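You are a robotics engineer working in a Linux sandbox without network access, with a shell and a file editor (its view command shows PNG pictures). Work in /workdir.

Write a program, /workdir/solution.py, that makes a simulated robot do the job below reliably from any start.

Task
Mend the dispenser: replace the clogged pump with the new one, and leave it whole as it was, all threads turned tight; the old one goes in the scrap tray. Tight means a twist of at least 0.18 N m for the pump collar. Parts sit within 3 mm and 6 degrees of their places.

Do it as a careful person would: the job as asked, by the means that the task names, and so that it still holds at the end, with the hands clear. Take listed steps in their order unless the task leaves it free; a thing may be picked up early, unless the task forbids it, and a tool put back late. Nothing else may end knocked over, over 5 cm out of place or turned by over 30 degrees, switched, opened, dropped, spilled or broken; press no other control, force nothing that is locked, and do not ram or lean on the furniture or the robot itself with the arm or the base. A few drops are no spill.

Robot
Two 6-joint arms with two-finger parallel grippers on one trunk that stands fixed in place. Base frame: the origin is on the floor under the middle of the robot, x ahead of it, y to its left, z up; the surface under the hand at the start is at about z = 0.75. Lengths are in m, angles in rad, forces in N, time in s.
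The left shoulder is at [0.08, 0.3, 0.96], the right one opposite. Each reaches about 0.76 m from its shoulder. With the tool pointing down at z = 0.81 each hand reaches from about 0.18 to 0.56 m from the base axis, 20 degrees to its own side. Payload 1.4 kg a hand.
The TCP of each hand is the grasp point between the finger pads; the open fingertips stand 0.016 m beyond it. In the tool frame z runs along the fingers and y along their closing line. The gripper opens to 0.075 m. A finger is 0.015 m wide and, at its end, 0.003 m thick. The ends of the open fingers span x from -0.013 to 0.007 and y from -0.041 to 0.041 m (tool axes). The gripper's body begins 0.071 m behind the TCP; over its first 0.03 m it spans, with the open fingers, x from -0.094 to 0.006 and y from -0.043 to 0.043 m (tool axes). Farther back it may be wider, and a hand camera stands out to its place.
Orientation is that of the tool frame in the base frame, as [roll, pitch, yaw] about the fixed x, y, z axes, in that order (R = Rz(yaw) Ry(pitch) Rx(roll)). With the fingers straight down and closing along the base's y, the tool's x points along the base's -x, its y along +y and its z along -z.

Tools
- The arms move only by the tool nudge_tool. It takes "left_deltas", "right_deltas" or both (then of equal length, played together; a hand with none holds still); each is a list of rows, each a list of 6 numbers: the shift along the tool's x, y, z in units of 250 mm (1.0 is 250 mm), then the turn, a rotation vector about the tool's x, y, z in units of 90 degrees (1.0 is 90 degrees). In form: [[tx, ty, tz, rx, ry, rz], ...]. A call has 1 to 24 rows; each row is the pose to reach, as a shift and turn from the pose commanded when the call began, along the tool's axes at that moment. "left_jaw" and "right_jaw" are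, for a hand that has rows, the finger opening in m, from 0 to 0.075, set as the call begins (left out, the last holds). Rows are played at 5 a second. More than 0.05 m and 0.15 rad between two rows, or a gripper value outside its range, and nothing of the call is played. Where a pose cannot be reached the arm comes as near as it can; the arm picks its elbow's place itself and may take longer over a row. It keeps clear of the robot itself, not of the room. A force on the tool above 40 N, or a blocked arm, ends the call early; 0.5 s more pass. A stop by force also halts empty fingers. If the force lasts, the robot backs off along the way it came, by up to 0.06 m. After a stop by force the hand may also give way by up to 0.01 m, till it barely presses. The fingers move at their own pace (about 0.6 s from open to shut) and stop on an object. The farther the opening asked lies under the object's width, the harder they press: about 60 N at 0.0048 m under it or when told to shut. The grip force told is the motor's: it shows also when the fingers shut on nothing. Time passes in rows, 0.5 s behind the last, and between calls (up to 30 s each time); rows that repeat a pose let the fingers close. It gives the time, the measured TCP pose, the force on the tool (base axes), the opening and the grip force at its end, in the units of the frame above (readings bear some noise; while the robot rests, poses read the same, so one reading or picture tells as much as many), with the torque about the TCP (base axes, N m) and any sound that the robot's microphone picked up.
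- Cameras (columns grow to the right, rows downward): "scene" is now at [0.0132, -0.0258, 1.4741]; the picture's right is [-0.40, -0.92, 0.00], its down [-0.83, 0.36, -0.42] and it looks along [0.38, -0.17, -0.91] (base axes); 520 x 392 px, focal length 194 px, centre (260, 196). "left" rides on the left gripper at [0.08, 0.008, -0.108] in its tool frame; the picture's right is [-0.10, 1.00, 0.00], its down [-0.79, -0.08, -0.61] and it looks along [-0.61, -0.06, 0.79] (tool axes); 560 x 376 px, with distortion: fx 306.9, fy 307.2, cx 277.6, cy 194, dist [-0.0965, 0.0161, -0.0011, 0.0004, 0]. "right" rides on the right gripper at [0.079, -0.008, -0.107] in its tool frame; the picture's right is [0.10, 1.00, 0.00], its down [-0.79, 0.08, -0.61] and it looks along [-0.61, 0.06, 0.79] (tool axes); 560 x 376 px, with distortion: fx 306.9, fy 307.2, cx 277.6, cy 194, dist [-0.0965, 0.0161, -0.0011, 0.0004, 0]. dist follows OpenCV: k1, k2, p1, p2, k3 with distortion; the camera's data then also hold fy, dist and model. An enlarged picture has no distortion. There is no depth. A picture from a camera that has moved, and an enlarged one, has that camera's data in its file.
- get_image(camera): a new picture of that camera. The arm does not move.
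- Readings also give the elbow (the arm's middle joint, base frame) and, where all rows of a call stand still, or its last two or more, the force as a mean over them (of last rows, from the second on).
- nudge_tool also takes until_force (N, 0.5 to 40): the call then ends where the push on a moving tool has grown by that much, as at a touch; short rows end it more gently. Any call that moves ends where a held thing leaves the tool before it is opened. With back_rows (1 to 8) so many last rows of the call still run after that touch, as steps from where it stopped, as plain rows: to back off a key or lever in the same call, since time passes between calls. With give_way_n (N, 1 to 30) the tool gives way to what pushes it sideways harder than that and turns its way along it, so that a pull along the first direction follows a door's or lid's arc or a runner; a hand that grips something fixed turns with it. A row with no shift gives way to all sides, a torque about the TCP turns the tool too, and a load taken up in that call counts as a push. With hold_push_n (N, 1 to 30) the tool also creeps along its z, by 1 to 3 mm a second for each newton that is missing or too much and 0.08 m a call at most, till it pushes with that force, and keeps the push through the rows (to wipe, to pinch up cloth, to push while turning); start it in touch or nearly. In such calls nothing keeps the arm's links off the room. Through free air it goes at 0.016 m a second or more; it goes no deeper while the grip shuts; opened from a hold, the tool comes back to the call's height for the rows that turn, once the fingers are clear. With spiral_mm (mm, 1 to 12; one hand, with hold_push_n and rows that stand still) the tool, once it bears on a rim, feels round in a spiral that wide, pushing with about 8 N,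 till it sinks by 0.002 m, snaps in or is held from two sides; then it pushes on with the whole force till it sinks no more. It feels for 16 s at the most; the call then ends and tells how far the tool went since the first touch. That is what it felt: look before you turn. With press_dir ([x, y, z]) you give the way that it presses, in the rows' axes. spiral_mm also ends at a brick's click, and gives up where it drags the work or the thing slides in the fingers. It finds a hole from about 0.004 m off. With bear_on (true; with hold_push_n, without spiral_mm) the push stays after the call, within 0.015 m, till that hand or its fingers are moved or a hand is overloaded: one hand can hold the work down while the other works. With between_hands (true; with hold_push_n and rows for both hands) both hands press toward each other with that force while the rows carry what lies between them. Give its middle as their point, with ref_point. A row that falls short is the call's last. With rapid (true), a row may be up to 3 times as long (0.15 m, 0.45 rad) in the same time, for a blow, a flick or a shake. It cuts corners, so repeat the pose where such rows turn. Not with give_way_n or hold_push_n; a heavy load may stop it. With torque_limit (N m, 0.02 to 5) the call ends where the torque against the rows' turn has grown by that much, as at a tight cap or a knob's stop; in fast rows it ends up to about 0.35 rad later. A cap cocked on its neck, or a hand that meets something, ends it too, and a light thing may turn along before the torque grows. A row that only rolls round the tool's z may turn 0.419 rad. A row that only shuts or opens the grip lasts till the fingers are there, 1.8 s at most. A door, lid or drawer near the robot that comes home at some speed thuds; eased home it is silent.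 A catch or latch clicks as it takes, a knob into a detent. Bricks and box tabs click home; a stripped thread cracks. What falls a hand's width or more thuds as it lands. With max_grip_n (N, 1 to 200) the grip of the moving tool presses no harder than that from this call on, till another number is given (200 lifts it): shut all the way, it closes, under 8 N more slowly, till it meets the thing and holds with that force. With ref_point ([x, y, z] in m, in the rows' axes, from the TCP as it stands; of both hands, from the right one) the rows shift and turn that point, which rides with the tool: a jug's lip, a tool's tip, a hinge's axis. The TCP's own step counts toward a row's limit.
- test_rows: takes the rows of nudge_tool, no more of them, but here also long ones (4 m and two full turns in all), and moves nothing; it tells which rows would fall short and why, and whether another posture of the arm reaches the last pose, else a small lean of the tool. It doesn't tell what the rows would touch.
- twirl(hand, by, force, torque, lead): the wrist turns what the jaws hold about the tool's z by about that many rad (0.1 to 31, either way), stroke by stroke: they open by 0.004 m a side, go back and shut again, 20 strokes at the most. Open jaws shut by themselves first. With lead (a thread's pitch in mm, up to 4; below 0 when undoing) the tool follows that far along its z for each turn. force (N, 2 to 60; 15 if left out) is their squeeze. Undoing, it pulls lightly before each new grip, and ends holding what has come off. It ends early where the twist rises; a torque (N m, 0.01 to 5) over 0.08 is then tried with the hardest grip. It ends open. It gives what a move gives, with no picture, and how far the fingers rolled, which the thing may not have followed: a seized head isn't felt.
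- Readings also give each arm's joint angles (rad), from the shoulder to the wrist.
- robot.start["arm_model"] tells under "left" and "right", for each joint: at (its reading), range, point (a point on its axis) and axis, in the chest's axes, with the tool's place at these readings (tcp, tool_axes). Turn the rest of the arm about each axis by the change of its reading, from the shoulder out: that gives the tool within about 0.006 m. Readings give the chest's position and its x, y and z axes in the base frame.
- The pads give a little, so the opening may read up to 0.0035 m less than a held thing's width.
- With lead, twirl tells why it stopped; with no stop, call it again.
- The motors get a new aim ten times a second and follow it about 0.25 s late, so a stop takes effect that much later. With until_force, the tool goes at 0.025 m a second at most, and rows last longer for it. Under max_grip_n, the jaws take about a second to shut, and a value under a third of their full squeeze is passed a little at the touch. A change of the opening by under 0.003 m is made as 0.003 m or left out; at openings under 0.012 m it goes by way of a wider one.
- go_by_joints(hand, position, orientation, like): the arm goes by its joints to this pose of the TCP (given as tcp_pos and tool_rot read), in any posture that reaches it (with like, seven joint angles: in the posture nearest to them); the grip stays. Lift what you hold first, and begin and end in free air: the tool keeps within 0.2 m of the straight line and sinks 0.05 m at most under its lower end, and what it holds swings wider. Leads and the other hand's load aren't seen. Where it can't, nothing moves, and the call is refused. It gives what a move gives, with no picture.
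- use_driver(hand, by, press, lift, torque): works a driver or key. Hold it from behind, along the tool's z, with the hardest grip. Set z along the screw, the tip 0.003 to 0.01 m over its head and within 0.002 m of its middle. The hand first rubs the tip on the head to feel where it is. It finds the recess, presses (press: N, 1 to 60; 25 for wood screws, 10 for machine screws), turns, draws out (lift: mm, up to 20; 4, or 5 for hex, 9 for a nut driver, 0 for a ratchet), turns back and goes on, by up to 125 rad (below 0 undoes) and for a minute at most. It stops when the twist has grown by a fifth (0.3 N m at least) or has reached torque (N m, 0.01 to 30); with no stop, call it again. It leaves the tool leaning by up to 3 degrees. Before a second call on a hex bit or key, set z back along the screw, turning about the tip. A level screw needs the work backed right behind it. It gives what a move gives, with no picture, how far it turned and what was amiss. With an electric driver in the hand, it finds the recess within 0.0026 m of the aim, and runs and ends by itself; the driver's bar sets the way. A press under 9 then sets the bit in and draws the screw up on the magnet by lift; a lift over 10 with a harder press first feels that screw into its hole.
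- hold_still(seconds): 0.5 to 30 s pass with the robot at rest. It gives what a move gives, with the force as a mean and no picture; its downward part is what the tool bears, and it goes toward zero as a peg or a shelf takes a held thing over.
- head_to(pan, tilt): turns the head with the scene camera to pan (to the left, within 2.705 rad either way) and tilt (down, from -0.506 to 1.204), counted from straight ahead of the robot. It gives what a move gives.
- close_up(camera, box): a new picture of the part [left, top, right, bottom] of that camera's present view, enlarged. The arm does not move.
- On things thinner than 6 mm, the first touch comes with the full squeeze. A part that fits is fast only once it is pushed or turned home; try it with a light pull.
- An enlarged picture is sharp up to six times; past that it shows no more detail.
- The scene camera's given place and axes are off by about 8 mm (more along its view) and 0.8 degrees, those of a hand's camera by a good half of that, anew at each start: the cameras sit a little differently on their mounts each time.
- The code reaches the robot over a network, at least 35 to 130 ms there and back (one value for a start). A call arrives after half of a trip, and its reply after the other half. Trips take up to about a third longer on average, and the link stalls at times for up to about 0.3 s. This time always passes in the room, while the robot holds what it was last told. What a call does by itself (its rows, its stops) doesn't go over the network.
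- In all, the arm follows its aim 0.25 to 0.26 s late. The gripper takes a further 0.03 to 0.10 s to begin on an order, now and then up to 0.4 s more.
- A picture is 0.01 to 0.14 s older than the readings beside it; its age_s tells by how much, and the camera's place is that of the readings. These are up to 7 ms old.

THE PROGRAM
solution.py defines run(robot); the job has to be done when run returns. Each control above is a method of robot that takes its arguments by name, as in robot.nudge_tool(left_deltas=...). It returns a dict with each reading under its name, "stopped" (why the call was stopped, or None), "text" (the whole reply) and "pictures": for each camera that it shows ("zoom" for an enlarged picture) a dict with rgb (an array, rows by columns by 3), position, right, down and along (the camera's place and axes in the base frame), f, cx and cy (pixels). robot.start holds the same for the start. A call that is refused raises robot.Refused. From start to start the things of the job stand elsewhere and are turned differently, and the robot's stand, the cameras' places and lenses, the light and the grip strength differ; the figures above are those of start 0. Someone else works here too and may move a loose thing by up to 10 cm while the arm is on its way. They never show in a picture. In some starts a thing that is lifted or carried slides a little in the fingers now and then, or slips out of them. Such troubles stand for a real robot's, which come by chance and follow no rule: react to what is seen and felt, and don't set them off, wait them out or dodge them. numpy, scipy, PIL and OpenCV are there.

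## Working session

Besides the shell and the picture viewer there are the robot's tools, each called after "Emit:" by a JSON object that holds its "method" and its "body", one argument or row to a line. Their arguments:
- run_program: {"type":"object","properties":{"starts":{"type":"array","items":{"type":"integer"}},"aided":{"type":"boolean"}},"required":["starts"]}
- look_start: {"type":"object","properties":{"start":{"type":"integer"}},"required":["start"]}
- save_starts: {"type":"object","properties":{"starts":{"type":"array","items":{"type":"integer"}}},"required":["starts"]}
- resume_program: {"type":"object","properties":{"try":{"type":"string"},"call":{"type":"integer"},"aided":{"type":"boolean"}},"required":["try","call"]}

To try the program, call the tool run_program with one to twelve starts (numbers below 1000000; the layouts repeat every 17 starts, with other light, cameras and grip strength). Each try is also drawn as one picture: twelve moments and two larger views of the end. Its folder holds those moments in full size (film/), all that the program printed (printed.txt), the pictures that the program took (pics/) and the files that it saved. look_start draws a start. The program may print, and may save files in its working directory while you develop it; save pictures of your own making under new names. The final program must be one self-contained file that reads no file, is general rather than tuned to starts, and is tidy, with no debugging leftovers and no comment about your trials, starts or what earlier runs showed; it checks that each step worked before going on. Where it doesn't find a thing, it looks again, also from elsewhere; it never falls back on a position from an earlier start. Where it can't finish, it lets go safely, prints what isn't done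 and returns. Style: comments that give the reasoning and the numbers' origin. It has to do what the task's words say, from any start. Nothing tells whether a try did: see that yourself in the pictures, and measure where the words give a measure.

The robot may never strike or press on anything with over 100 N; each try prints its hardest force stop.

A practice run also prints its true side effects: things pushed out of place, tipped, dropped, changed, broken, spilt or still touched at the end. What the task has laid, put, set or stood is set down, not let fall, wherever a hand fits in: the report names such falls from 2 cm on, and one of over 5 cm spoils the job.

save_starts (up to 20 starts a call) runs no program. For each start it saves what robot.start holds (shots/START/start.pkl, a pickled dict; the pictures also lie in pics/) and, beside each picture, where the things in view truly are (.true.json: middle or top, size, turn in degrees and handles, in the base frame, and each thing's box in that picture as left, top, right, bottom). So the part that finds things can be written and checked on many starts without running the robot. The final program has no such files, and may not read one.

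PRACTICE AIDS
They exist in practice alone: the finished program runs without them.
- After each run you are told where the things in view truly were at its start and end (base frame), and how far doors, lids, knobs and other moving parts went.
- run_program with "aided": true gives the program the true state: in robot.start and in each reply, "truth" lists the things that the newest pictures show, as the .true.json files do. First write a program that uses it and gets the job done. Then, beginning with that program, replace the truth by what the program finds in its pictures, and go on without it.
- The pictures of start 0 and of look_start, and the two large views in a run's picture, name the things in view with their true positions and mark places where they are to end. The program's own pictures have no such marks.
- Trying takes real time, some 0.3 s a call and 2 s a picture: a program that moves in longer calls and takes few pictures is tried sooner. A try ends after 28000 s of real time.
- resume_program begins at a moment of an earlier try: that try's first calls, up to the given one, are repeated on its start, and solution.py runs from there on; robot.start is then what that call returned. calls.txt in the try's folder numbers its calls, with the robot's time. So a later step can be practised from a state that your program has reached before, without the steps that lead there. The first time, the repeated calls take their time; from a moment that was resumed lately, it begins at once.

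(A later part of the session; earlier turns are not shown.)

```bash
cd /workdir; cat src/40_world.py src/50_space.py src/60_rig.py
```

```text
# ------------------------------------------------------------------- world

def doubt(xy, z, tilt, yaw):
    """Standard deviations of a frame, from mm and degrees."""
    return np.array([xy * MM, xy * MM, z * MM, tilt * DEG, tilt * DEG, yaw * DEG])


class World:
    """A Kalman filter over where the hands, cameras and things truly are.

    The hands lie up to 20 mm and 7 degrees from their readings. That error is
    kept as joint offsets, sag under the arm's weight, an offset of the tool and
    a small rest that holds only near the present posture. Each thing hangs on
    a parent (the room, a hand or another thing). Every picture improves all."""

    ARM_DOUBT = np.r_[np.array([0.8, 2.5, 2.5, 3, 1.5, 2.2]) * DEG, np.array([0.15, 0.15, 0.5, 1]) * DEG,
                      doubt(2.5, 5, 0.7, 0.7)]
    REST_DOUBT = doubt(1.5, 1.5, 0.45, 0.45)
    SEATED = doubt(0.1, 0.1, 0.1, 0.5)

    def __init__(self, start):
        chest = np.array(start["chest position"])
        self.chains = {h: Chain(start["arm_model"][h], chest) for h in HANDS}
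        self.x, self.P, self.slots = np.zeros(0), np.zeros((0, 0)), {}
        self.things, self.mounts, self.readings, self.read, self.q, self.levers = {}, {}, start, {}, {}, {}
        self.reset("scene", np.r_[8 * MM, 8 * MM, 15 * MM, [0.8 * DEG] * 3])  # as the task gives it
        self.scene_told = View(start["pictures"]["scene"]).told
        for hand in HANDS:
            self.reset(hand, self.ARM_DOUBT)
            self.reset(hand + " rest", self.REST_DOUBT)
        self.note(start)
        for name in ("scrap", "spares", "bottle"):  # out of sight under the floor till they are found
            self.put(name, None, shift(z=-1), doubt(0, 0, 0, 0))
        for name in ("old pump", "collar", "head", "cover"):
            self.put(name, "bottle", shift(z=SEAT[name]), self.SEATED)
        self.put("new pump", "spares", shift(z=SPARE_SEAT), doubt(1, 0.5, 1, 1))
        self.told_mounts = {h: inv(self.read[h]) @ View(start["pictures"][h]).told for h in HANDS}
        for hand in HANDS:
            self.fit_mount(hand, View(start["pictures"][hand]))

    def reset(self, slot, sigma):
        if slot not in self.slots:
            self.slots[slot] = len(self.x) + np.arange(len(sigma))
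            self.x, self.P = np.pad(self.x, (0, len(sigma))), np.pad(self.P, (0, len(sigma)))
        k = self.slots[slot]
        self.x[k], self.P[k], self.P[:, k] = 0, 0, 0
        self.P[k, k] = sigma ** 2

    def loosen(self, slot, sigma, axes=np.eye(4)):
        """Adds doubt; for a thing, `axes` (in its own frame) are those that it may have moved along and about."""
        R, k = axes[:3, :3], self.slots[slot]
        spread = np.block([[R, np.cross(axes[:3, 3], R.T).T], [0 * R, R]]) * sigma
        self.P[np.ix_(k, k)] += spread @ spread.T

    def note(self, reply):
        """Takes in new readings. The rest of a hand's error fades as its joints move on."""
        if "left_tcp_pos" not in reply:
            return
        self.readings = reply
        for hand in HANDS:
            q = np.array(reply[hand + "_joint angles"])[Chain.JOINTS]
            travel = norm(q - self.q.get(hand, q))
            if travel > 0.004:  # more than the readings' noise
                keep, k = np.exp(-travel / 1.5 - 0.02), self.slots[hand + " rest"]
                self.x[k] *= keep
                self.P[k] *= keep
                self.P[:, k] *= keep
                self.loosen(hand + " rest", self.REST_DOUBT * np.sqrt(1 - keep ** 2))
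            self.q[hand], self.levers[hand] = q, self.lever(hand, q)
            roll, pitch, yaw = reply[hand + "_tool_rot"]
            R = rotation([0, 0, yaw]) @ rotation([0, pitch, 0]) @ rotation([roll, 0, 0])
            self.read[hand] = frame(R, reply[hand + "_tcp_pos"])

    def lever(self, hand, q):
        """How the arm's error terms shift and turn the tool (base axes) in a posture."""
        T, points, J = self.chains[hand].forward(q)
        # Rough link masses (kg), their middles and the joint that carries each.
        links = ((1.4, points[1:3].mean(0), 1), (1.0, points[2:4].mean(0), 2), (0.7, points[4], 3),
                 (0.8, apply(T, [-0.035, 0, -0.1]), 5))
        load = [sum(9.8 * mass * np.cross(middle - points[j], -UP) @ J[3:, j] for mass, middle, k in links if k >= j)
                for j in range(1, 5)]
        return np.hstack([J, J[:, 1:5] * load, np.kron(np.eye(2), T[:3, :3])])

    def width(self, hand):
        return self.readings[hand + "_width"]

    def pose(self, name, x=None):
        """The true frame of a hand or a thing."""
        x = self.x if x is None else x
        if name is None:
            return np.eye(4)
        if name in HANDS:
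            error = self.levers[name] @ x[self.slots[name]] + x[self.slots[name + " rest"]]
            T = self.read[name]
            return frame(rotation(error[3:]) @ T[:3, :3], T[:3, 3] + error[:3])
        parent, T = self.things[name]
        return self.pose(parent, x) @ T @ twist(x[self.slots[name]])

    def place(self, name):
        return self.pose(name)[:3, 3]

    def between(self, parent, name):
        return inv(self.pose(parent)) @ self.pose(name)

    def camera(self, name, x=None):
        x = self.x if x is None else x
        if name == "scene":
            return self.scene_told @ twist(x[self.slots["scene"]])
        return self.pose(name, x) @ self.mounts[name]

    def as_read(self, hand, goal):
        """What the readings will say when the hand truly is at the goal."""
        q, _ = self.chains[hand].solve(goal, self.q[hand])
        for _ in range(2):
            keep = np.exp(-norm(q - self.q[hand]) / 1.5)
            error = self.lever(hand, q) @ self.x[self.slots[hand]] + keep * self.x[self.slots[hand + " rest"]]
            read = frame(rotation(-error[3:]) @ goal[:3, :3], goal[:3, 3] - error[:3])
            q, _ = self.chains[hand].solve(read, q)
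        return read

    def put(self, name, parent, T, sigma):
        """Hangs a thing on a parent, at T in the parent's frame."""
        self.things[name] = parent, T
        self.reset(name, sigma)

    def rehang(self, name, parent):
        """Hangs a thing on another parent, where it is."""
        T, k = self.between(parent, name), self.slots[name]
        A = np.eye(len(self.x))
        A[k] = slopes(lambda x: untwist(inv(self.pose(parent, x) @ T) @ self.pose(name, x)), self.x)[1]
        self.things[name], self.x[k], self.P = (parent, T), 0, A @ self.P @ A.T

    def observe(self, function, sigma):
        """Takes in that function(state) is zero, give or take sigma."""
        miss, J = slopes(function, self.x)
        gain = self.P @ J.T @ np.linalg.inv(J @ self.P @ J.T + np.diag(np.square(sigma)))
        self.x, self.P = self.x - gain @ miss, self.P - gain @ J @ self.P

    def stands(self, name):
        """Takes in that a thing was let go upright on the table."""
        self.rehang(name, None)
        self.loosen(name, doubt(1, 3, 2, 1))
        self.observe(lambda x: self.pose(name, x)[2, [0, 1, 3]] - [0, 0, TABLE_Z], [0.1 * DEG, 0.1 * DEG, 0.2 * MM])

    def gripped(self, hand, name):
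        """Takes in that the jaws have shut on a thing: its axis then lies midway between them."""
        self.rehang(name, hand)
        self.loosen(name, np.r_[0.5 * MM, 3 * MM, 0.5 * MM, 2 * DEG, DEG, 2 * DEG], self.between(name, hand))
        self.loosen(hand + " rest", doubt(0.7, 0.5, 0.2, 0.2))

        def skew(x):
            T = inv(self.pose(hand, x)) @ self.pose(name, x)
            axis, foot = T[:3, 2], T[:3, 3]
            square = np.sin(4 * np.arctan2(T[1, 0], T[1, 1])) / 4 if name == "bottle" else 0  # its sides are flat
            return np.r_[(foot - axis * (axis @ foot))[1], axis[1], square]

        self.observe(skew, [0.5 * MM, DEG, DEG])

    def shake(self, name, far):
        """Adds the doubt that a thing has moved by about `far` metres in the way that it is free to."""
        parent, turn = self.parent(name), far / 0.04
        if parent in HANDS:  # it can slide and swing between the pads
            sigma = np.r_[far, 0.05 * far, far, 0.05 * turn, turn, 0.2 * turn]
            self.loosen(name, sigma, self.between(name, parent))
        elif parent is None:
            self.loosen(name, np.r_[far, far, 0, 0, 0, turn / 2], frame(self.pose(name)[:3, :3].T))

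    def parent(self, name):
        return self.things[name][0] if name in self.things else "lost"

    def root(self, name):
        """The thing that carries it on the table or in a hand; maybe itself."""
        return self.root(self.parent(name)) if self.parent(name) in self.things else name

    def held(self, hand):
        return next((name for name in self.things if self.parent(name) == hand), None)

    def bulk(self, name):
        """(solid, frame) pairs of a hand or a thing."""
        if name in HANDS:
            return hand_bulk(self.pose(name), self.width(name))
        return [(solid, self.pose(name)) for solid in SHAPES[name]]

    def skin(self, *names):
        return skin([pair for name in names for pair in self.bulk(name)])

    def family(self, name):
        """A thing and all that sits on it."""
        return [name] + [n for child in self.things if self.parent(child) == name for n in self.family(child)]

    def finger_frames(self, hand, T):
        return {side: T @ shift(y=side * self.width(hand) / 2) for side in FINGERS}

    def fit_mount(self, hand, view):
        """Finds where a hand's camera sits from the fingers that it sees."""
        mount = self.told_mounts[hand]
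        sigma = doubt(5, 6, 0.45, 0.45)  # as the task gives it

        def scene(z):
            T = inv(mount @ twist(sigma * z))
            return self.finger_frames(hand, T), [(PALM[0], T)]

        self.mounts[hand] = mount @ twist(sigma * best_fit(view, FINGERS, scene, 6).z)

    def match(self, camera, view, names):
        """Fits the named things to a picture; everything else only hides them.

        Returns the fit, and how its z changes the state."""
        if camera == "scene":
            self.scene_told = view.told
        else:
            self.read[camera] = view.told @ inv(self.told_mounts[camera])
        others = [n for n in self.things if n not in names]
        eye = inv(self.camera(camera))
        fixed = [(solid, eye @ self.pose(n)) for n in others for solid in SHAPES[n] if not solid.clear]
        for hand in HANDS:
            T = eye @ self.pose(hand)
            fixed += [(solid, T) for solid in (PALM[:1] if hand == camera else PALM)]
            fixed += [(solid, F) for side, F in self.finger_frames(hand, T).items() for solid in FINGERS[side]]

        def frames(x):
            eye = inv(self.camera(camera, x))
            return {name: eye @ self.pose(name, x) for name in names}

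        # Only those few directions of the state matter that move the things in this picture.
        values, vectors = np.linalg.eigh(self.P)
        root = vectors * np.sqrt(np.maximum(values, 0))
        now = frames(self.x)
        moves = lambda x: np.concatenate([untwist(inv(now[n]) @ T) * np.repeat([1, 0.05], 3)
                                          for n, T in frames(x).items()])
        _, sizes, ways = np.linalg.svd(slopes(moves, self.x)[1] @ root, full_matrices=False)
        basis = root @ ways[sizes > min(0.03 * MM, sizes[0] / 2)].T
        scene = lambda z: (frames(self.x + basis @ z), fixed)
        return best_fit(view, {n: SHAPES[n] for n in names}, scene, basis.shape[1]), basis

    def accept(self, fit, basis):
        self.x = self.x + basis @ fit.z
        self.P = self.P - basis @ (np.eye(len(fit.z)) - fit.covariance) @ basis.T



# ------------------------------------------------------------------- space

ROOMY = 0.025  # m: more room than this round a hand is no better


def best(options, worth):
    """Of (cost, option) pairs, the option whose worth less its cost is greatest, and that value."""
    top, choice = -np.inf, None
    for cost, option in sorted(options, key=lambda pair: pair[0]):
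        if ROOMY - cost <= top:
            break
        value = worth(option) - cost
        if value > top:
            top, choice = value, option
    return choice, top


class Space:
    """Where a hand can go: its reach, the table, and what stands on it."""

    CELL = 0.005
    CELLS = lattice(np.arange(0, 0.85, CELL), np.arange(-0.7, 0.7, CELL), [TABLE_Z])[:, :, 0]
    CLUTTER_TOP = TABLE_Z + 0.28  # things that are not known count as tall as the leaflet
    # The plate that carries the arms and the arms' feet, as far out as the robot refuses rows there.
    ROBOT = [(box((-200, 165), (-410, 410), (600, 855)), np.eye(4))] + [
        (lathe((855, 90), (1000, 90), x=60), shift(y=y)) for y in (-0.3, 0.3)]

    def __init__(self, world):
        self.world = world
        self.to_edge = self.to_clutter = np.ones(self.CELLS.shape[:2])

    def chart(self, view):
        """Maps the table from the scene camera: what is neither wood nor a known thing is clutter."""
        world, eye = self.world, self.world.camera("scene")
        pixels = view.pixels(apply(inv(eye), self.CELLS))
        wood = (likeness("wood", view.colours(pixels)) > 0.5) & view.holds(pixels)
        known = np.zeros(wood.size, bool)
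        for name in [*world.things, *HANDS]:
            for solid, T in world.bulk(name):
                known |= solid.hides(apply(inv(T), eye[:3, 3]), apply(inv(T), self.CELLS.reshape(-1, 3)), -0.01)
        speck = np.ones((4, 4), np.uint8)  # knots and stains are under 2 cm across
        _, labels, stats, _ = cv2.connectedComponentsWithStats(cv2.morphologyEx(np.uint8(wood), cv2.MORPH_OPEN, speck))
        if len(stats) < 2:
            raise Trouble("the table is not in sight")
        top = np.uint8(labels == 1 + stats[1:, cv2.CC_STAT_AREA].argmax())
        table = cv2.fillConvexPoly(np.zeros_like(top), cv2.convexHull(cv2.findNonZero(top)), 1)
        known = known.reshape(wood.shape)
        clutter = cv2.morphologyEx(table * ~wood * ~known, cv2.MORPH_OPEN, speck)
        clutter |= known * cv2.morphologyEx(clutter, cv2.MORPH_CLOSE, np.ones((1, 31), np.uint8))  # it goes on behind them
        distance = lambda mask: self.CELL * cv2.distanceTransform(mask, cv2.DIST_L2, 5)
        self.to_edge, self.to_clutter = distance(table), distance(1 - clutter) - distance(clutter)

    def read_map(self, chart, points):
        index = np.round((np.asarray(points)[..., :2] - self.CELLS[0, 0, :2]) / self.CELL).astype(int)
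        return chart[tuple(np.moveaxis(np.clip(index, 0, np.array(chart.shape) - 1), -1, 0))]

    def gap(self, points, obstacles):
        clutter = self.read_map(self.to_clutter, points[points[:, 2] < self.CLUTTER_TOP])
        return min([clutter.min(initial=ROOMY)] + [solid.gap(T, points) for solid, T in obstacles])

    def obstacles(self, skip):
        names = [name for name in [*self.world.things, *HANDS] if name not in skip]
        return self.ROBOT + [pair for name in names for pair in self.world.bulk(name)]

    def room(self, hand, frames, opening, skip=(), floor=-0.03):
        """The least room (m) that a hand has in these frames, with what it holds; less near the end of its reach.

        skip: names that don't count as obstacles. It gives up at `floor`."""
        world = self.world
        load = world.family(hand)
        obstacles = self.obstacles([*load, *skip])
        own = skin(hand_bulk(np.eye(4), opening))
        points = np.vstack([own, apply(inv(world.pose(hand)), world.skin(*load[1:]))])
        least = ROOMY
        for T in frames:
            # The true joints are up to 0.08 rad from the read ones.
            least = min(least, 0.12 * (world.chains[hand].ease(T) - 0.08))
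            if least > floor:
                placed = apply(T, points)
                least = min(least, self.gap(placed, obstacles), 10 * (placed[:len(own), 2].min() - TABLE_Z))
            if least <= floor:
                break
        return least

    def route(self, hand, goal, opening, skip=()):
        """Frames to pass through to the goal: straight if that is free, else higher or nearer the shoulder."""
        start, chain = self.world.pose(hand), self.world.chains[hand]
        ends = min(self.room(hand, [T], opening, skip) for T in (start, goal))
        raised = lambda T, z: shift(z=z - T[2, 3]) @ T

        def drawn_in(T, z):
            heading, lean, _ = angles_of(T)
            ahead = chain.ahead(T[:3, 3])
            position = chain.base * [1, 1, 0] + (0.33 + 0.15 * max(np.sin(lean), 0)) * toward(ahead) + z * UP
            return tool(position, ahead + wrap(heading - ahead) / 2, np.clip(lean, 20 * DEG, 70 * DEG))

        top = max(start[2, 3], goal[2, 3])
        routes = [(0, [goal])]
        for k, z in enumerate((top, top + 0.04, top + 0.09, top + 0.16)):
            cost = (k + 1) * 0.002
            routes += [(cost, [raised(start, z), raised(goal, z), goal]), (cost, [raised(start, z), goal]),
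                       (cost, [raised(goal, z), goal])]
            if self.world.held(hand) != "bottle":
                routes += [(cost + 0.003, [drawn_in(start, z), goal]), (cost + 0.003, [drawn_in(goal, z), goal]),
                           (cost + 0.005, [drawn_in(start, z), drawn_in(goal, z), goal])]

        def worth(stops):
            frames = [T for a, b in zip([start] + stops, stops) for T in chain.line(a, b, 0.025)]
            # A way can't be roomier than its ends, so it is judged against them.
            return min(self.room(hand, frames, opening, skip, ends - 0.03) + ROOMY - ends, ROOMY)

        stops, _ = best(routes, worth)
        if worth(stops) - ROOMY + ends < min(ends, 0.004) - 0.004:
            raise Trouble(f"the {hand} hand has no free way")
        return stops


# --------------------------------------------------------------------- rig

FREE = np.zeros(3)  # no force on the tool


class Rig:
    """The robot, moved in true coordinates."""

    STIFFNESS = np.array([75, 75, 75, 10, 10, 10.0])  # N m / rad: the joints' torque over their lag
    ROW_UNITS = np.repeat([0.25, np.pi / 2], 3)

    def __init__(self, robot):
        self.robot, self.world = robot, World(robot.start)
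        self.space = Space(self.world)
        self.aim = dict(self.world.read)  # the commanded poses, from which rows count
        self.heard = ""

    def call(self, name, **arguments):
        try:
            reply = getattr(self.robot, name)(**arguments)
        except self.robot.Refused as refusal:
            raise Trouble(f"the robot refused {name}: {refusal}")
        self.world.note(reply)
        self.heard += str(reply.get("heard", ""))
        return reply

    def play(self, hand, aims, jaw=None, **options):
        """Commands one pose after the other."""
        if jaw is not None:
            options[hand + "_jaw"] = float(jaw)
        for first in range(0, len(aims), 24):
            part = aims[first:first + 24]
            options[hand + "_deltas"] = [list(untwist(inv(self.aim[hand]) @ T) / self.ROW_UNITS) for T in part]
            reply = self.call("nudge_tool", **options)
            self.aim[hand] = part[-1]
            if reply["stopped"] or "out of reach" in reply["text"]:
                self.aim[hand] = self.world.read[hand]
                raise Trouble(f"the {hand} hand was stopped: {reply['stopped'] or 'out of reach'}")

    def aim_for(self, hand, goal, load):
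        """The command that brings a hand to a true frame.

        load: the force on the tool there, which the soft joints must be wound
        up against. With None they stay wound up as they are."""
        read, now, aim = self.world.as_read(hand, goal), self.world.read[hand], self.aim[hand]
        if load is None:
            return frame(read[:3, :3] @ now[:3, :3].T @ aim[:3, :3], aim[:3, 3] + read[:3, 3] - now[:3, 3])
        chain = self.world.chains[hand]
        q, _ = chain.solve(read, self.world.q[hand])
        T, _, J = chain.forward(q)
        return read @ inv(T) @ chain.forward(q - J[:3].T @ load / self.STIFFNESS)[0]

    def move(self, hand, *goals, load=None, pace=0.03, **options):
        """In straight lines through true frames, `pace` metres a row."""
        aims = [self.aim[hand]]
        for goal in goals:
            aims += self.world.chains[hand].line(aims[-1], self.aim_for(hand, goal, load), pace)
        self.play(hand, aims[1:] + aims[-1:] * (2 if len(aims) > 4 else 0), **options)  # a long move rings out

    def bear(self, hand, load):
        """Stays where it is, under this force on the tool."""
        self.move(hand, self.world.pose(hand), load=load, pace=0.008)

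    def settle(self, hand, goal, within=MM):
        """The soft joints stop short, so the rest of the way is asked for again."""
        for _ in range(4):
            now = self.world.pose(hand)
            miss = (goal - now)[:3, 3] * [1, 1, 0.4]  # friction holds the height more loosely
            if norm(miss) < within and norm(untwist(inv(now) @ goal)[3:]) < 15 * within:
                return
            self.move(hand, goal)

    def travel(self, hand, goal, jaw=None, load=FREE, skip=(), pace=0.03):
        """To a true frame by a free way."""
        opening = max(self.world.width(hand), jaw or 0)
        self.move(hand, *self.space.route(hand, goal, opening, skip), load=load, jaw=jaw, pace=pace)
        if norm(self.world.place(hand) - goal[:3, 3]) > 0.02:
            raise Trouble(f"something holds the {hand} hand back")

    def jaws(self, hand, opening, force=None):
        options = {} if force is None else {"max_grip_n": force}
        self.play(hand, [self.aim[hand]], opening, **options)
        return self.world.width(hand)

    def lower(self, hand, goal, depth=0.012):
        """Down the vertical through a true frame till the hand is held up, `depth` past it at most.

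        Returns how far above the frame it stopped. The force reading is too
        rough for this (friction: 3 N), but the joints tell that they stand still."""
        above = lambda: self.world.place(hand)[2] - goal[2, 3]
        still, step = 0, 0.004
        while still < 2 and above() > -depth:
            before = above()
            self.move(hand, shift(z=before - step) @ goal, pace=0.004)
            still = still + 1 if before - above() < 0.35 * step else 0
        return above()
```

```bash
cd /workdir; cat src/70_scout.py src/80_handler.py
```

```text
# ------------------------------------------------------------------- scout

class Scout(Rig):
    """The robot's eyes."""

    SEEN = 0.42  # share of an outline that lies on edges; where the thing isn't, chance gives up to 0.3
    SURE = 0.62  # below this, a wider search may well find a better place

    def __init__(self, robot):
        super().__init__(robot)
        self.lenses = {camera: View(picture) for camera, picture in robot.start["pictures"].items()}

    def picture(self, camera, points, margin):
        """A picture, enlarged to some points of the room and `margin` metres round them."""
        lens, points = self.lenses[camera], apply(inv(self.world.camera(camera)), points)
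        pixels, pad = lens.pixels(points), lens.f * margin / max(points[:, 2].min(), 0.05)
        low, high = np.clip([pixels.min(0) - pad, pixels.max(0) + pad], 0, lens.size)
        size = lens.size * np.clip(((high - low) / lens.size).max(), 1 / 6 if camera == "scene" else 1 / 3, 1)
        if size[0] > 0.85 * lens.size[0]:
            return View(self.call("get_image", camera=camera)["pictures"][camera])
        corner = np.clip((low + high - size) / 2, 0, lens.size - size)
        box = [int(v) for v in np.r_[corner, corner + size]]
        return View(self.call("close_up", camera=camera, box=box)["pictures"]["zoom"])

    def see(self, camera, *names, around=None, margin=0.012):
        """Looks at things and all that is on them. Returns the fit if they are there, give or take a little.

        around: points to enlarge the picture to, if not to all of these things."""
        world = self.world
        roots = list(dict.fromkeys(map(world.root, names)))
        names = [name for root in roots for name in world.family(root)]
        view = self.picture(camera, world.skin(*names) if around is None else around, margin)
        tries, known = [], world.P
        for far in (0.5 * MM, 4 * MM, 15 * MM):
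            world.P = known.copy()
            if camera in HANDS:  # the gears' play, and the picture's age
                world.loosen(camera + " rest", min(far, 3 * MM) * np.repeat([1, 4], 3))
            for root in roots:
                world.shake(root, far)
            fit, basis = world.match(camera, view, names)
            tries.append((fit.score - 3 * len(tries), world.P, fit, basis))
            if min(fit.share[root] for root in roots) > self.SURE:
                break
        _, world.P, fit, basis = max(tries, key=lambda entry: entry[0])
        if fit.found < self.SEEN or fit.score < 10:
            world.P = known
            return None
        world.accept(fit, basis)
        return fit

    def must_see(self, camera, name, *more, **options):
        """As see; the second picture, if one is needed, is a wider one."""
        fit = self.see(camera, name, *more, **options) or self.see(camera, name, *more, margin=0.04)
        if not fit:
            raise Trouble(f"the {name} is not where it was")
        return fit

    def choose(self, camera, view, name, parent, frames, sigma):
        """Tries a thing in several frames on a picture, and keeps the best if it is good."""
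        world, tries = self.world, []
        known = dict(world.things), world.x.copy(), world.P.copy()
        for T in frames:
            world.put(name, parent, T, sigma)
            tries.append((T, *world.match(camera, view, world.family(world.root(name)))))
        T, fit, basis = max(tries, key=lambda entry: entry[1].score)
        if fit.found < self.SEEN or fit.count[name] < 20:
            world.things, world.x, world.P = known
            return None
        world.put(name, parent, T, sigma)
        world.accept(fit, basis)
        return fit

    def table_picture(self):
        """The part of the table that the hands reach, and a little more."""
        return self.picture("scene", lattice([0.17, 0.7], [-0.62, 0.56], [TABLE_Z]).reshape(-1, 3), 0)

    def locate(self, name, overview):
        """Finds a thing that stands on the table anew, by its colour and then by its outline."""
        for T in likely_places(overview, self.world.camera("scene"), name):
            view = self.picture("scene", skin([(solid, T) for solid in SHAPES[name]]), 0.04)
            # A fit finds its way from 8 degrees off. Of a square's four like turns, the last known one is kept.
            T = T @ spin(np.pi / 2 * round((yaw_of(self.world.pose(name)) - yaw_of(T)) / (np.pi / 2)) * (name == "bottle"))
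            frames = [T @ spin(turn * DEG) for turn in range(-45, 45, 15)]
            if self.choose("scene", view, name, None, frames, doubt(10, 0.3, 0.1, 8)):
                self.world.loosen(name, doubt(8, 0, 0, 3))  # one view from afar is less sure than it seems
                return True
        return False


# ----------------------------------------------------------------- handler

# The jaws' opening on the way in and out, what they read on the thing (m), and their squeeze (N).
Grip = namedtuple("Grip", "opening width force")
GRIPS = {"bottle": Grip(0.075, 0.056, 40), "cover": Grip(0.066, 0.052, 30), "head": Grip(0.04, 0.021, 25),
         "collar": Grip(0.048, 0.037, 45), "old pump": Grip(0.024, 0.007, 15), "new pump": Grip(0.024, 0.007, 15)}
BOTTLE_WEIGHT = 4.5  # N; the parts weigh next to nothing


def grip_frame(name, T, heading, lean):
    """The tool frame for taking a thing that stands at T. The fingertips reach 16 mm past the TCP."""
    if name == "bottle":  # high enough for the camera to clear the table, short enough to clear the cover
        up, short = 76, 12 + 0.6 * (78 - lean / DEG)
    elif "pump" in name:  # by the stem, with the fingers' lowest corner 3 mm over the boss
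        up, short = 118 + 16 * np.cos(lean) + 6 * np.sin(lean), 6.4 * np.sin(lean)
    else:  # the small parts as low as leaves 4 mm under the fingertips
        up, short = 72 if name == "cover" else 20, 0
    return tool(apply(T, up * MM * UP) - short * MM * toward(heading), heading, lean)


def ways_to_take(name, T):
    """(cost, heading, lean) of the grips on a thing that stands at T."""
    round_about = [(0, heading * DEG) for heading in range(0, 360, 15)]
    if name == "bottle":  # by its flat sides
        headings, leans = [(0, yaw_of(T) + k * np.pi / 2) for k in range(4)], (78, 68, 58)
    elif name == "head":  # with the nozzle between the fingers
        headings = [(abs(off) * 0.2 * MM, yaw_of(T) + (end + off) * DEG) for end in (-90, 90) for off in range(-30, 31, 10)]
        leans = 12, 22
    else:
        # At 12 degrees an upright push runs through the wrist, so the soft joints don't tilt the hand.
        # The collar is taken square for the wrist to roll it, the old pump from the side to be laid down.
        headings = round_about
        leans = {"cover": (12, 22), "collar": (0, 8), "old pump": (70, 62), "new pump": (20, 30, 40, 50)}[name]
    return [(cost + k * 3 * MM, heading, lean * DEG) for cost, heading in headings for k, lean in enumerate(leans)]


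class Handler(Scout):
    """Takes things, carries them and sets them down."""

    def __init__(self, robot):
        super().__init__(robot)
        self.fingers_at = dict.fromkeys(HANDS)  # the thing that is between a hand's fingers, gripped or not
        self.astray = set()  # things that have slipped out and not been seen since

    def rest(self, hand):
        """To the side and up, where the hand hides nothing of the table from the scene camera."""
        side = 1 if hand == "left" else -1
        self.travel(hand, tool([0.26, 0.42 * side, 1.0], 30 * DEG * side, 25 * DEG))

    def awkward(self, hand, T):
        """A small cost for headings that take the wrist from its middle."""
        return 2 * MM * abs(wrap(angles_of(T)[0] - self.world.chains[hand].ahead(T[:3, 3])))

    def grip_room(self, hand, name, goal, lift=0.02):
        """The room for going in to a grip, and for lifting from there."""
        frames = [goal, back(goal, 0.035), shift(z=lift) @ goal]
        return self.space.room(hand, frames, GRIPS[name].opening, self.world.family(self.world.root(name)))

    def choose_grip(self, hands, name, ends=()):
        """The roomiest (hand, tool frame, end) for a thing; the grip must also serve with the thing at one of `ends`."""
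        T, lift, options = self.world.pose(name), self.way_up(name), []
        for hand in hands:
            for cost, heading, lean in ways_to_take(name, T):
                goal = grip_frame(name, T, heading, lean)
                options += [(cost + self.awkward(hand, goal) + self.awkward(hand, end @ inv(T) @ goal), (hand, goal, end))
                            for end in ends or [T]]

        def worth(option):
            hand, goal, end = option
            room = self.grip_room(hand, name, goal, lift)
            return min(room, self.grip_room(hand, name, end @ inv(T) @ goal)) if ends and room > 0 else room

        choice, _ = best(options, worth)
        if worth(choice) < 0:
            raise Trouble(f"there is no room to take the {name}")
        return choice

    def stance(self, hand, goal, opening, distance):
        """A frame about so far before a grip, from which the camera sees the thing."""
        heading, lean, _ = angles_of(goal)
        options = [(abs(more) * 0.15 * MM + 0.02 * (1 - part),
                    back(tool(goal[:3, 3], heading, lean + more * DEG), part * distance))
                   for more in (0, -12, 12, -24, 24, -36) for part in (1, 0.75)]
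        return best(options, lambda T: self.space.room(hand, [T], opening))[0]

    def take(self, hand, name, goal):
        """Shuts the jaws on a thing, going in by stages and looking at each."""
        world, grip = self.world, GRIPS[name]
        on_it = inv(world.pose(name)) @ goal
        goal = lambda: world.pose(name) @ on_it
        family = world.family(world.root(name))
        if norm(world.place(hand) - goal()[:3, 3]) > 0.075:
            self.travel(hand, self.stance(hand, goal(), grip.opening, 0.1), jaw=grip.opening)
            self.must_see(hand, name, margin=0.035)
        self.travel(hand, self.stance(hand, goal(), grip.opening, 0.045), jaw=grip.opening, pace=0.015)
        self.must_see(hand, name)
        self.move(hand, back(goal(), 0.03), pace=0.01)
        self.see(hand, name, around=world.skin(name))
        self.settle(hand, back(goal(), 0.028), 1.5 * MM)
        if self.space.room(hand, [goal()], grip.opening, family) < -3 * MM:
            raise Trouble(f"there is no room at the {name}")
        self.fingers_at[hand] = name
        self.move(hand, goal(), pace=0.008)
        self.see(hand, name, around=world.skin(name))
        self.settle(hand, goal())
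        self.shut(hand, name)

    def shut(self, hand, name, force=None):
        grip = GRIPS[name]
        if abs(self.jaws(hand, 0, force or grip.force) - grip.width) > 2.5 * MM:
            raise Trouble(f"the jaws read {self.world.width(hand) / MM:.0f} mm on the {name}")

    def weight(self, hand):
        return -BOTTLE_WEIGHT * UP * (self.world.held(hand) == "bottle")

    def feel(self, hand):
        """Checks by the opening that the hand still has what it took."""
        name = self.world.held(hand)
        if name and self.world.width(hand) < GRIPS[name].width - 3.5 * MM:
            self.world.rehang(name, None)
            self.astray.add(name)
            raise Trouble(f"the {name} slipped out of the {hand} hand")

    def inspect(self, hand):
        """Checks that the hand still has what it took, and sees how that lies in the fingers."""
        self.feel(hand)
        self.must_see(hand, self.world.held(hand))

    def holding(self, hand, T):
        """The tool frame that brings what the hand holds to T."""
        return T @ inv(self.world.between(hand, self.world.held(hand)))

    def facing(self, hand, T, heading):
        """T turned about the upright so that, with the held thing there, the hand has this heading."""
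        turn = heading - angles_of(self.holding(hand, T))[0]
        return frame(rotation(turn * UP) @ T[:3, :3], T[:3, 3])

    def way_up(self, name):
        """How far a thing has to rise to be clear of what it sits in or on."""
        world = self.world
        own, others = world.skin(name), world.skin(*set(world.things) - set(world.family(name)))
        foot = own[own[:, 2].argmin()]
        near = norm(others[:, :2] - world.place(name)[:2]) < norm(own[:, :2] - world.place(name)[:2]).max() + 5 * MM
        return max(others[near, 2].max(initial=0) + 0.012 - foot[2], 0.02)

    def lift(self, hand):
        self.move(hand, shift(z=self.way_up(self.world.held(hand))) @ self.world.pose(hand), load=self.weight(hand), pace=0.01)
        self.inspect(hand)

    def bring(self, hand, T, pace=0.03):
        """Carries the held thing to T."""
        self.travel(hand, self.holding(hand, T), load=self.weight(hand), pace=pace)
        self.inspect(hand)
        self.settle(hand, self.holding(hand, T), 2 * MM)

    def open(self, hand, load=FREE):
        """Unwinds the soft joints first, or the hand would spring as it lets go."""
        self.bear(hand, load)
        self.jaws(hand, GRIPS[self.fingers_at[hand]].opening)
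        self.world.loosen(hand + " rest", doubt(1, 1, 0.4, 0.4))

    def back_off(self, hand):
        self.move(hand, back(self.world.pose(hand), 0.04), load=FREE, pace=0.01)
        self.fingers_at[hand] = None

    def set_down(self, hand, T):
        """Stands the held thing on the table at T."""
        name = self.world.held(hand)
        self.bring(hand, shift(z=0.015) @ T, pace=0.015 if name == "bottle" else 0.03)
        if abs(self.lower(hand, self.holding(hand, T))) > 0.008:
            raise Trouble(f"the {name} does not rest on the table")
        self.feel(hand)
        self.open(hand)
        self.world.stands(name)
        self.see(hand, name)
        self.back_off(hand)
        self.must_see(hand, name)
```

```bash
cd /workdir; cat src/85_mender.py src/90_run.py
```

```text
# ------------------------------------------------------------------ mender

class Mender(Handler):
    """The job. The right hand steadies the bottle from the side, the left one works from above.

    What is still to do follows from where each part is, so after any trouble
    the robot can stand back, look at the table anew and go on."""

    PITCH, THREAD = 0.003, 0.009  # m that the collar rises in a turn, and in all till it is free
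    # N m as read. The wrist's friction reads up to 0.15, so at TIGHT the collar has 0.3 and more.
    BITES, TIGHT = 0.17, 0.45
    # Heights (m) of a part's foot over the bottle's at which it is lined up:
    # just clear of what it goes over or into, and just above the narrowest place.
    GATES = {"new pump": (0.133, 0.075), "collar": (0.168, 0.131), "head": (0.165,), "cover": (0.175, 0.112)}

    def __init__(self, robot):
        super().__init__(robot)
        self.seats = {name: shift(z=z) for name, z in SEAT.items()}
        self.home, self.steadied, self.fitted = None, False, set()

    def on_bottle(self, name):
        return self.world.parent(name) == "bottle"

    def rise(self):
        """Straight up, as nothing is known yet of what stands round the hands."""
        for hand in HANDS:
            self.move(hand, tool(self.world.place(hand) + 0.085 * UP, 0, 12 * DEG), load=FREE)

    def survey(self):
        for hand in HANDS:
            self.rest(hand)
        self.call("head_to", pan=0, tilt=1.1)
        overview = self.table_picture()
        for name in ("scrap", "spares", "bottle"):
            if not self.locate(name, overview):
                raise Trouble(f"the {name} is not to be seen")
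        self.space.chart(overview)

    def proceed(self):
        world = self.world
        if world.parent("old pump") != "scrap":
            for name in ("cover", "head", "collar"):
                if self.on_bottle(name):
                    self.take_off(name)
                if world.held("left") == name:
                    self.park(name)
            self.scrap_old_pump()
        for name in ("new pump", "collar", "head", "cover"):
            if name not in self.fitted:
                if name != "collar" or not self.on_bottle(name):
                    self.put_on(name)
                if name == "collar":
                    self.screw_on()
                self.check_seat(name)
        self.rest("left")
        self.release()
        if norm(untwist(inv(self.home) @ world.pose("bottle")) * np.repeat([1, 0.05], 3)) > 0.01:
            self.carry_bottle([self.home])
        for hand in HANDS:
            self.rest(hand)

    def withdraw(self):
        """Takes the hands off the work. They keep the parts that they carry."""
        self.steadied = False
        for hand in HANDS:
            with suppress(Trouble):
                self.feel(hand)
            with suppress(Trouble):
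                if self.world.held(hand) == "bottle":
                    T = self.world.pose("bottle")
                    self.set_down(hand, standing(T[:3, 3], yaw_of(T)))
                elif self.world.held(hand):
                    self.lift(hand)
                elif self.fingers_at[hand]:
                    self.open(hand)
                    self.back_off(hand)

    def work(self):
        self.rise()
        for _ in range(4):
            try:
                self.survey()
                self.proceed()
                return
            except Trouble as trouble:
                print(f"{trouble}; looking again")
                self.withdraw()

    # The bottle

    def holder(self, T, heading):
        """The steadying grip: the fingertips end short of the bottle's middle, out of the left hand's way."""
        return shift(*-0.011 * toward(heading)) @ grip_frame("bottle", T, heading, 78 * DEG)

    def work_spot(self):
        """Where the bottle should stand for both hands to work on it, and the holder's heading there."""
        world, space = self.world, self.space
        now, family = world.pose("bottle"), world.family("bottle")
        # Both arms are at their ease a little left of the middle, with the holder pointing away from its shoulder.
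        cost = lambda xy, heading: 0.06 * norm(np.subtract(xy, (0.35, 0.07))) + 0.015 * abs(wrap(heading - 35 * DEG))
        options = [(cost(xy, heading), standing(xy, heading)) for heading in np.arange(20, 55, 7.5) * DEG
                   for xy in lattice(np.arange(0.33, 0.44, 0.01), np.arange(-0.02, 0.2, 0.015)).reshape(-1, 2)]
        options += [(cost(now[:2, 3], yaw_of(T)) - 0.006, T) for T in (now @ spin(k * np.pi / 2) for k in range(4))]
        obstacles = space.obstacles([*family, *HANDS])

        def worth(T):
            room = min(space.read_map(space.to_edge, T[:3, 3]) - 0.045,
                       space.gap(apply(T, SHAPES["bottle"][0].skin), obstacles))
            ahead = world.chains["left"].ahead(T[:3, 3])
            needs = [("left", tool(apply(T, [0, 0, z]), ahead + 30 * DEG, lean * DEG)) for z, lean in ((0.19, 0), (0.27, 25))]
            for hand, pose in needs + [("right", back(self.holder(T, yaw_of(T)), way)) for way in (0, 0.035)]:
                if room > 0:
                    room = min(room, space.room(hand, [pose], 0.075, [*family, *HANDS]))
            return room

        spot, _ = best(options, worth)
        if worth(spot) < 0:
            raise Trouble("there is no place where both hands can work on the bottle")
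        return spot

    def take_bottle(self, hand, goal):
        self.take(hand, "bottle", goal)
        if self.home is None:
            self.home = self.world.pose("bottle")
        self.world.gripped(hand, "bottle")

    def carry_bottle(self, ends):
        """Takes the bottle to one of some places, with whichever hand can."""
        hand, goal, end = self.choose_grip(HANDS, "bottle", ends)
        self.take_bottle(hand, goal)
        self.lift(hand)
        self.set_down(hand, end)
        if hand == "left":
            self.rest(hand)

    def steady(self):
        """The right hand holds the bottle at the work spot."""
        if self.steadied:
            return
        world, spot = self.world, self.work_spot()
        if norm(spot[:3, 3] - world.place("bottle")) > MM or abs(wrap(yaw_of(spot) - yaw_of(world.pose("bottle")), np.pi / 2)) > DEG:
            self.carry_bottle([spot @ spin(k * np.pi / 2) for k in range(4)])
        T = world.pose("bottle")
        self.take_bottle("right", self.holder(T, yaw_of(spot) + wrap(yaw_of(T) - yaw_of(spot), np.pi / 2)))
        self.steadied = True
        self.bear("right", 6 * UP)  # with its own weight, that keeps it down when parts are pulled off
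        world.stands("bottle")
        world.loosen("right rest", doubt(2, 2, 1, 1))
        self.must_see("right", "bottle")

    def release(self):
        if self.steadied:
            self.steadied = False
            self.open("right")
            self.back_off("right")

    # Taking apart

    def pull(self, most):
        """Pulls the left hand up, ever harder up to `most` newtons. Tells whether it came away."""
        start = self.world.pose("left")
        for force in range(3, most + 1, 3):
            self.move("left", shift(z=2 * MM) @ start, load=-force * UP, pace=0.008)
            if self.world.place("left")[2] > start[2, 3] + 0.007:
                return True
        self.bear("left", FREE)
        return False

    def find_nozzle(self):
        """The nozzle points to one of the bottle's four sides."""
        world = self.world
        self.travel("left", self.stance("left", self.choose_grip(["left"], "head")[1], GRIPS["head"].opening, 0.07))
        self.must_see("left", "bottle", margin=0.03)
        frames = [self.seats["head"] @ spin(k * np.pi / 2) for k in range(4)]
        if not self.choose("left", self.picture("left", world.skin("head"), 0.03), "head", "bottle", frames, doubt(0.3, 0.3, 0.3, 3)):
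            raise Trouble("the head is not to be seen")
        self.seats["head"] = world.things["head"][1]

    def take_off(self, name):
        world = self.world
        self.steady()
        if name == "collar":
            self.unscrew()
        else:
            if name == "head":
                self.find_nozzle()
            self.take("left", name, self.choose_grip(["left"], name)[1])
            world.gripped("left", name)
            if not self.pull(21):
                world.rehang(name, "bottle")
                raise Trouble(f"the {name} does not come off")
        self.lift("left")

    def over_bottle(self, z, heading):
        """The frame on the bottle's axis for what the left hand holds, with the hand at this heading."""
        return self.facing("left", self.world.pose("bottle") @ shift(z=z), heading)

    def park(self, name):
        """Stands a part on the table, near by and out of the right hand's way."""
        world, space = self.world, self.space
        bottle, left = world.place("bottle"), world.chains["left"]
        radius = SHAPES[name][0].points[:, 0].max()
        places = lattice(np.arange(0.22, 0.52, 0.015), np.arange(bottle[1] + 0.06, 0.5, 0.015)).reshape(-1, 2)
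        places = places[space.read_map(space.to_edge, places) > radius + 0.02]
        # The cover is tall, so it goes farther off and leaves the near room to the others.
        liked = bottle[:2] + ([0, 0.27] if name == "cover" else [0, 0.14])
        options = [(0.05 * norm(xy - liked) + 2 * MM * abs(off), (xy, left.ahead(xy) + off))
                   for xy in places for off in np.arange(-80, 81, 20) * DEG]
        obstacles, load = space.obstacles(["left", name]), SHAPES[name][0].skin
        frame_of = lambda option: self.facing("left", standing(option[0]), option[1])

        def worth(option):
            room = space.gap(load + [*option[0], TABLE_Z], obstacles) - 0.015
            if room < 0:
                return room
            goal = self.holding("left", frame_of(option))
            return min(room, space.room("left", [goal, shift(z=0.06) @ goal], GRIPS[name].opening))

        option, _ = best(options, worth)
        if worth(option) < 0:
            raise Trouble(f"there is no room to put the {name} down")
        self.set_down("left", frame_of(option))

    def scrap_old_pump(self):
        world = self.world
        if world.held("right") != "old pump":
            self.rest("left")
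            self.release()
            self.take("right", "old pump", self.choose_grip(["right"], "old pump")[1])
            world.gripped("right", "old pump")
            self.lift("right")

        def lying(end, along, z=0.0):
            """The pump in the tray, on its flange and the end of its tube, the hand on top."""
            pump = world.pose("scrap") @ spin(end) @ shift(along, 0, SCRAP_FLOOR + z + 0.009)
            pump = pump @ frame(rotation([0, 83.6 * DEG, 0])) @ shift(z=-0.068)
            fingers = inv(world.pose("old pump"))[:3, :3] @ world.pose("right")[:3, 2]
            return pump @ spin(-bearing(fingers))

        options = [(abs(along) * 0.2 + self.awkward("right", self.holding("right", lying(end, along))), (end, along))
                   for end in (0, np.pi) for along in (-0.012, 0, 0.012)]
        place, _ = best(options, lambda place: self.space.room(
            "right", [self.holding("right", lying(*place, z)) for z in (0.01, 0.08)], GRIPS["old pump"].opening, ["scrap"]))
        self.bring("right", lying(*place, 0.09))
        self.must_see("right", "scrap", margin=0.03)
        self.bring("right", lying(*place, 0.025))
        self.see("right", "scrap")
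        if abs(self.lower("right", self.holding("right", lying(*place)))) > 0.01:
            raise Trouble("the old pump does not rest in the scrap tray")
        self.feel("right")
        self.open("right")
        world.rehang("old pump", "scrap")
        world.loosen("old pump", doubt(4, 2, 4, 1))
        self.back_off("right")
        self.see("right", "old pump")

    # The collar's thread

    def at_collar(self, heading):
        return grip_frame("collar", self.world.pose("collar"), heading, 0)

    def stroke(self):
        """The headings between which the left hand can turn the collar without meeting the right one."""
        ahead = self.world.chains["left"].ahead(self.world.place("collar"))
        headings = ahead + np.arange(-120, 121, 5) * DEG
        rooms = np.array([self.space.room("left", [self.at_collar(heading)], GRIPS["collar"].opening,
                                          self.world.family("bottle")) for heading in headings])
        runs = np.cumsum(rooms < min(4 * MM, rooms.max() / 2))
        free = headings[runs == runs[rooms.argmax()]][1:]
        if len(free) < 6:
            raise Trouble("there is no room to turn the collar")
        return free[0], free[-1]

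    def regrip(self, heading, force=None):
        self.open("left")
        self.move("left", self.at_collar(heading), load=FREE)
        self.see("left", "collar", around=self.world.skin("collar"), margin=0.03)
        self.settle("left", self.at_collar(heading), 1.5 * MM)
        self.shut("left", "collar", force)

    def wind(self, angle):
        """Takes in that the collar was turned by this much, to the left."""
        parent, T = self.world.things["collar"]
        self.world.things["collar"] = parent, shift(z=self.PITCH * angle / (2 * np.pi)) @ T
        self.world.loosen("collar", doubt(0, 0.4, 0, 0))

    def unscrew(self):
        first, last = self.stroke()
        self.take("left", "collar", self.at_collar(first))
        for _ in range(int(5 * 2 * np.pi / (last - first))):  # the thread has about three turns
            self.wind(last - first)
            self.move("left", self.at_collar(last))
            grip = self.world.between("left", "collar")
            if self.pull(6):
                self.world.put("collar", "left", grip, doubt(1.5, 2, 2, 1))
                self.world.gripped("left", "collar")
                return
            self.regrip(first)
        raise Trouble("the collar does not come off")

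    # Putting together

    def fetch(self, name):
        world = self.world
        ends = [world.pose("bottle") @ self.seats[name]] * (name == "head")
        self.take("left", name, self.choose_grip(["left"], name, ends)[1])
        world.gripped("left", name)
        self.lift("left")

    def neck(self):
        """Points round the top of the dispenser."""
        return apply(self.world.pose("bottle"), lattice([-0.02, 0.02], [-0.02, 0.02], [0.095, 0.175]).reshape(-1, 3))

    def line_up(self, name):
        """Brings the held part down the bottle's axis to its last gate. Returns its frame by height."""
        world = self.world
        family = world.family("bottle")
        if name == "head":
            at = lambda z: world.pose("bottle") @ shift(z=z - SEAT[name]) @ self.seats[name]
        else:
            ahead = world.chains["left"].ahead(world.place("bottle"))
            options = [(2 * MM * abs(off), ahead + off) for off in np.arange(-90, 91, 10) * DEG]
            heading, _ = best(options, lambda heading: self.space.room("left", [
                self.holding("left", self.over_bottle(z, heading)) for z in (SEAT[name], self.GATES[name][0])
            ], GRIPS[name].opening, family))
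            at = lambda z: self.over_bottle(z, heading)
        self.bring("left", at(self.GATES[name][0] + 0.008))
        for z in self.GATES[name]:
            self.move("left", self.holding("left", at(z + 0.004)), pace=0.008)
            for _ in range(2):
                for camera, margin in (("right", 0.015), ("left", 0.025)):
                    self.see(camera, name, "bottle", around=self.neck(), margin=margin)
                self.settle("left", self.holding("left", at(z)), 0.6 * MM)
        return at

    def put_on(self, name):
        world = self.world
        self.steady()
        if world.held("left") != name:
            self.fetch(name)
        at = self.line_up(name)
        z = SEAT[name] + self.THREAD * (name == "collar")
        above = lambda: world.between("bottle", name)[2, 3] - z
        press = lambda force, T=np.eye(4): self.move("left", self.holding("left", at(z + above()) @ T), load=force * UP)
        self.lower("left", self.holding("left", at(z)))
        self.see("right", name, "bottle", around=self.neck())
        # Caught on a rim, it is wriggled under a light push, in a widening spiral.
        for k in range(12):
            if above() < 4 * MM:
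                break
            press(4, frame(rotation((-1) ** k * 10 * DEG * UP), 0.3 * MM * k * toward(2.4 * k)))
        else:
            raise Trouble(f"the {name} does not go on")
        if name == "head":
            press(12)
        if name == "cover":  # it snaps home at 15 to 20 N, and pops off at a small pull
            self.heard = ""
            for force in range(12, 37, 4):
                press(force)
                if "snap" in self.heard:
                    break
        self.feel("left")
        self.open("left", 2 * UP)
        world.rehang(name, "bottle")
        self.back_off("left")
        if name == "cover" and self.heard.rfind("snap") <= self.heard.rfind("pop"):
            raise Trouble("the cover has not snapped home")

    def check_seat(self, name):
        """Sees from two sides that a part sits at its height, upright, and the head with its nozzle as it was."""
        world = self.world
        world.loosen(name, doubt(0.5, 2, 1.5, 2))
        fits = [self.see(camera, name, around=self.neck()) for camera in HANDS]
        off = inv(self.seats[name]) @ world.between("bottle", name)
        seen = any(fit and fit.share[name] > self.SEEN for fit in fits)
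        if not seen or abs(off[2, 3]) > 2.5 * MM or tilt_of(off) > 4 * DEG or name == "head" and abs(yaw_of(off)) > 4 * DEG:
            raise Trouble(f"the {name} does not sit right")
        world.put(name, "bottle", self.seats[name], world.SEATED)
        self.fitted.add(name)

    def screw_on(self):
        """Turns the collar down in steps, small ones once it begins to bite, until the twist is well over 0.18 N m."""
        world = self.world
        self.steady()
        first, heading = stroke = self.stroke()
        self.take("left", "collar", self.at_collar(heading))
        twist = 0
        for _ in range(150):  # three turns take about 70 steps
            step = 15 * DEG if twist < self.BITES else 4 * DEG
            if heading - step < first - 5 * DEG:
                heading = stroke[1]
                self.regrip(heading)
            heading -= step
            self.wind(-step)
            self.move("left", self.at_collar(heading), load=3 * UP)
            if abs(world.width("left") - GRIPS["collar"].width) > 2.5 * MM:
                raise Trouble("the fingers slid off the collar")
            twist = world.readings["left_moment"][2]
            if twist > self.BITES:
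                twist = self.call("hold_still", seconds=1)["left_moment"][2]
                if twist > self.TIGHT:
                    break
        else:
            raise Trouble("the collar does not get tight")
        self.open("left")
        self.back_off("left")


def run(robot):
    Mender(robot).work()
```

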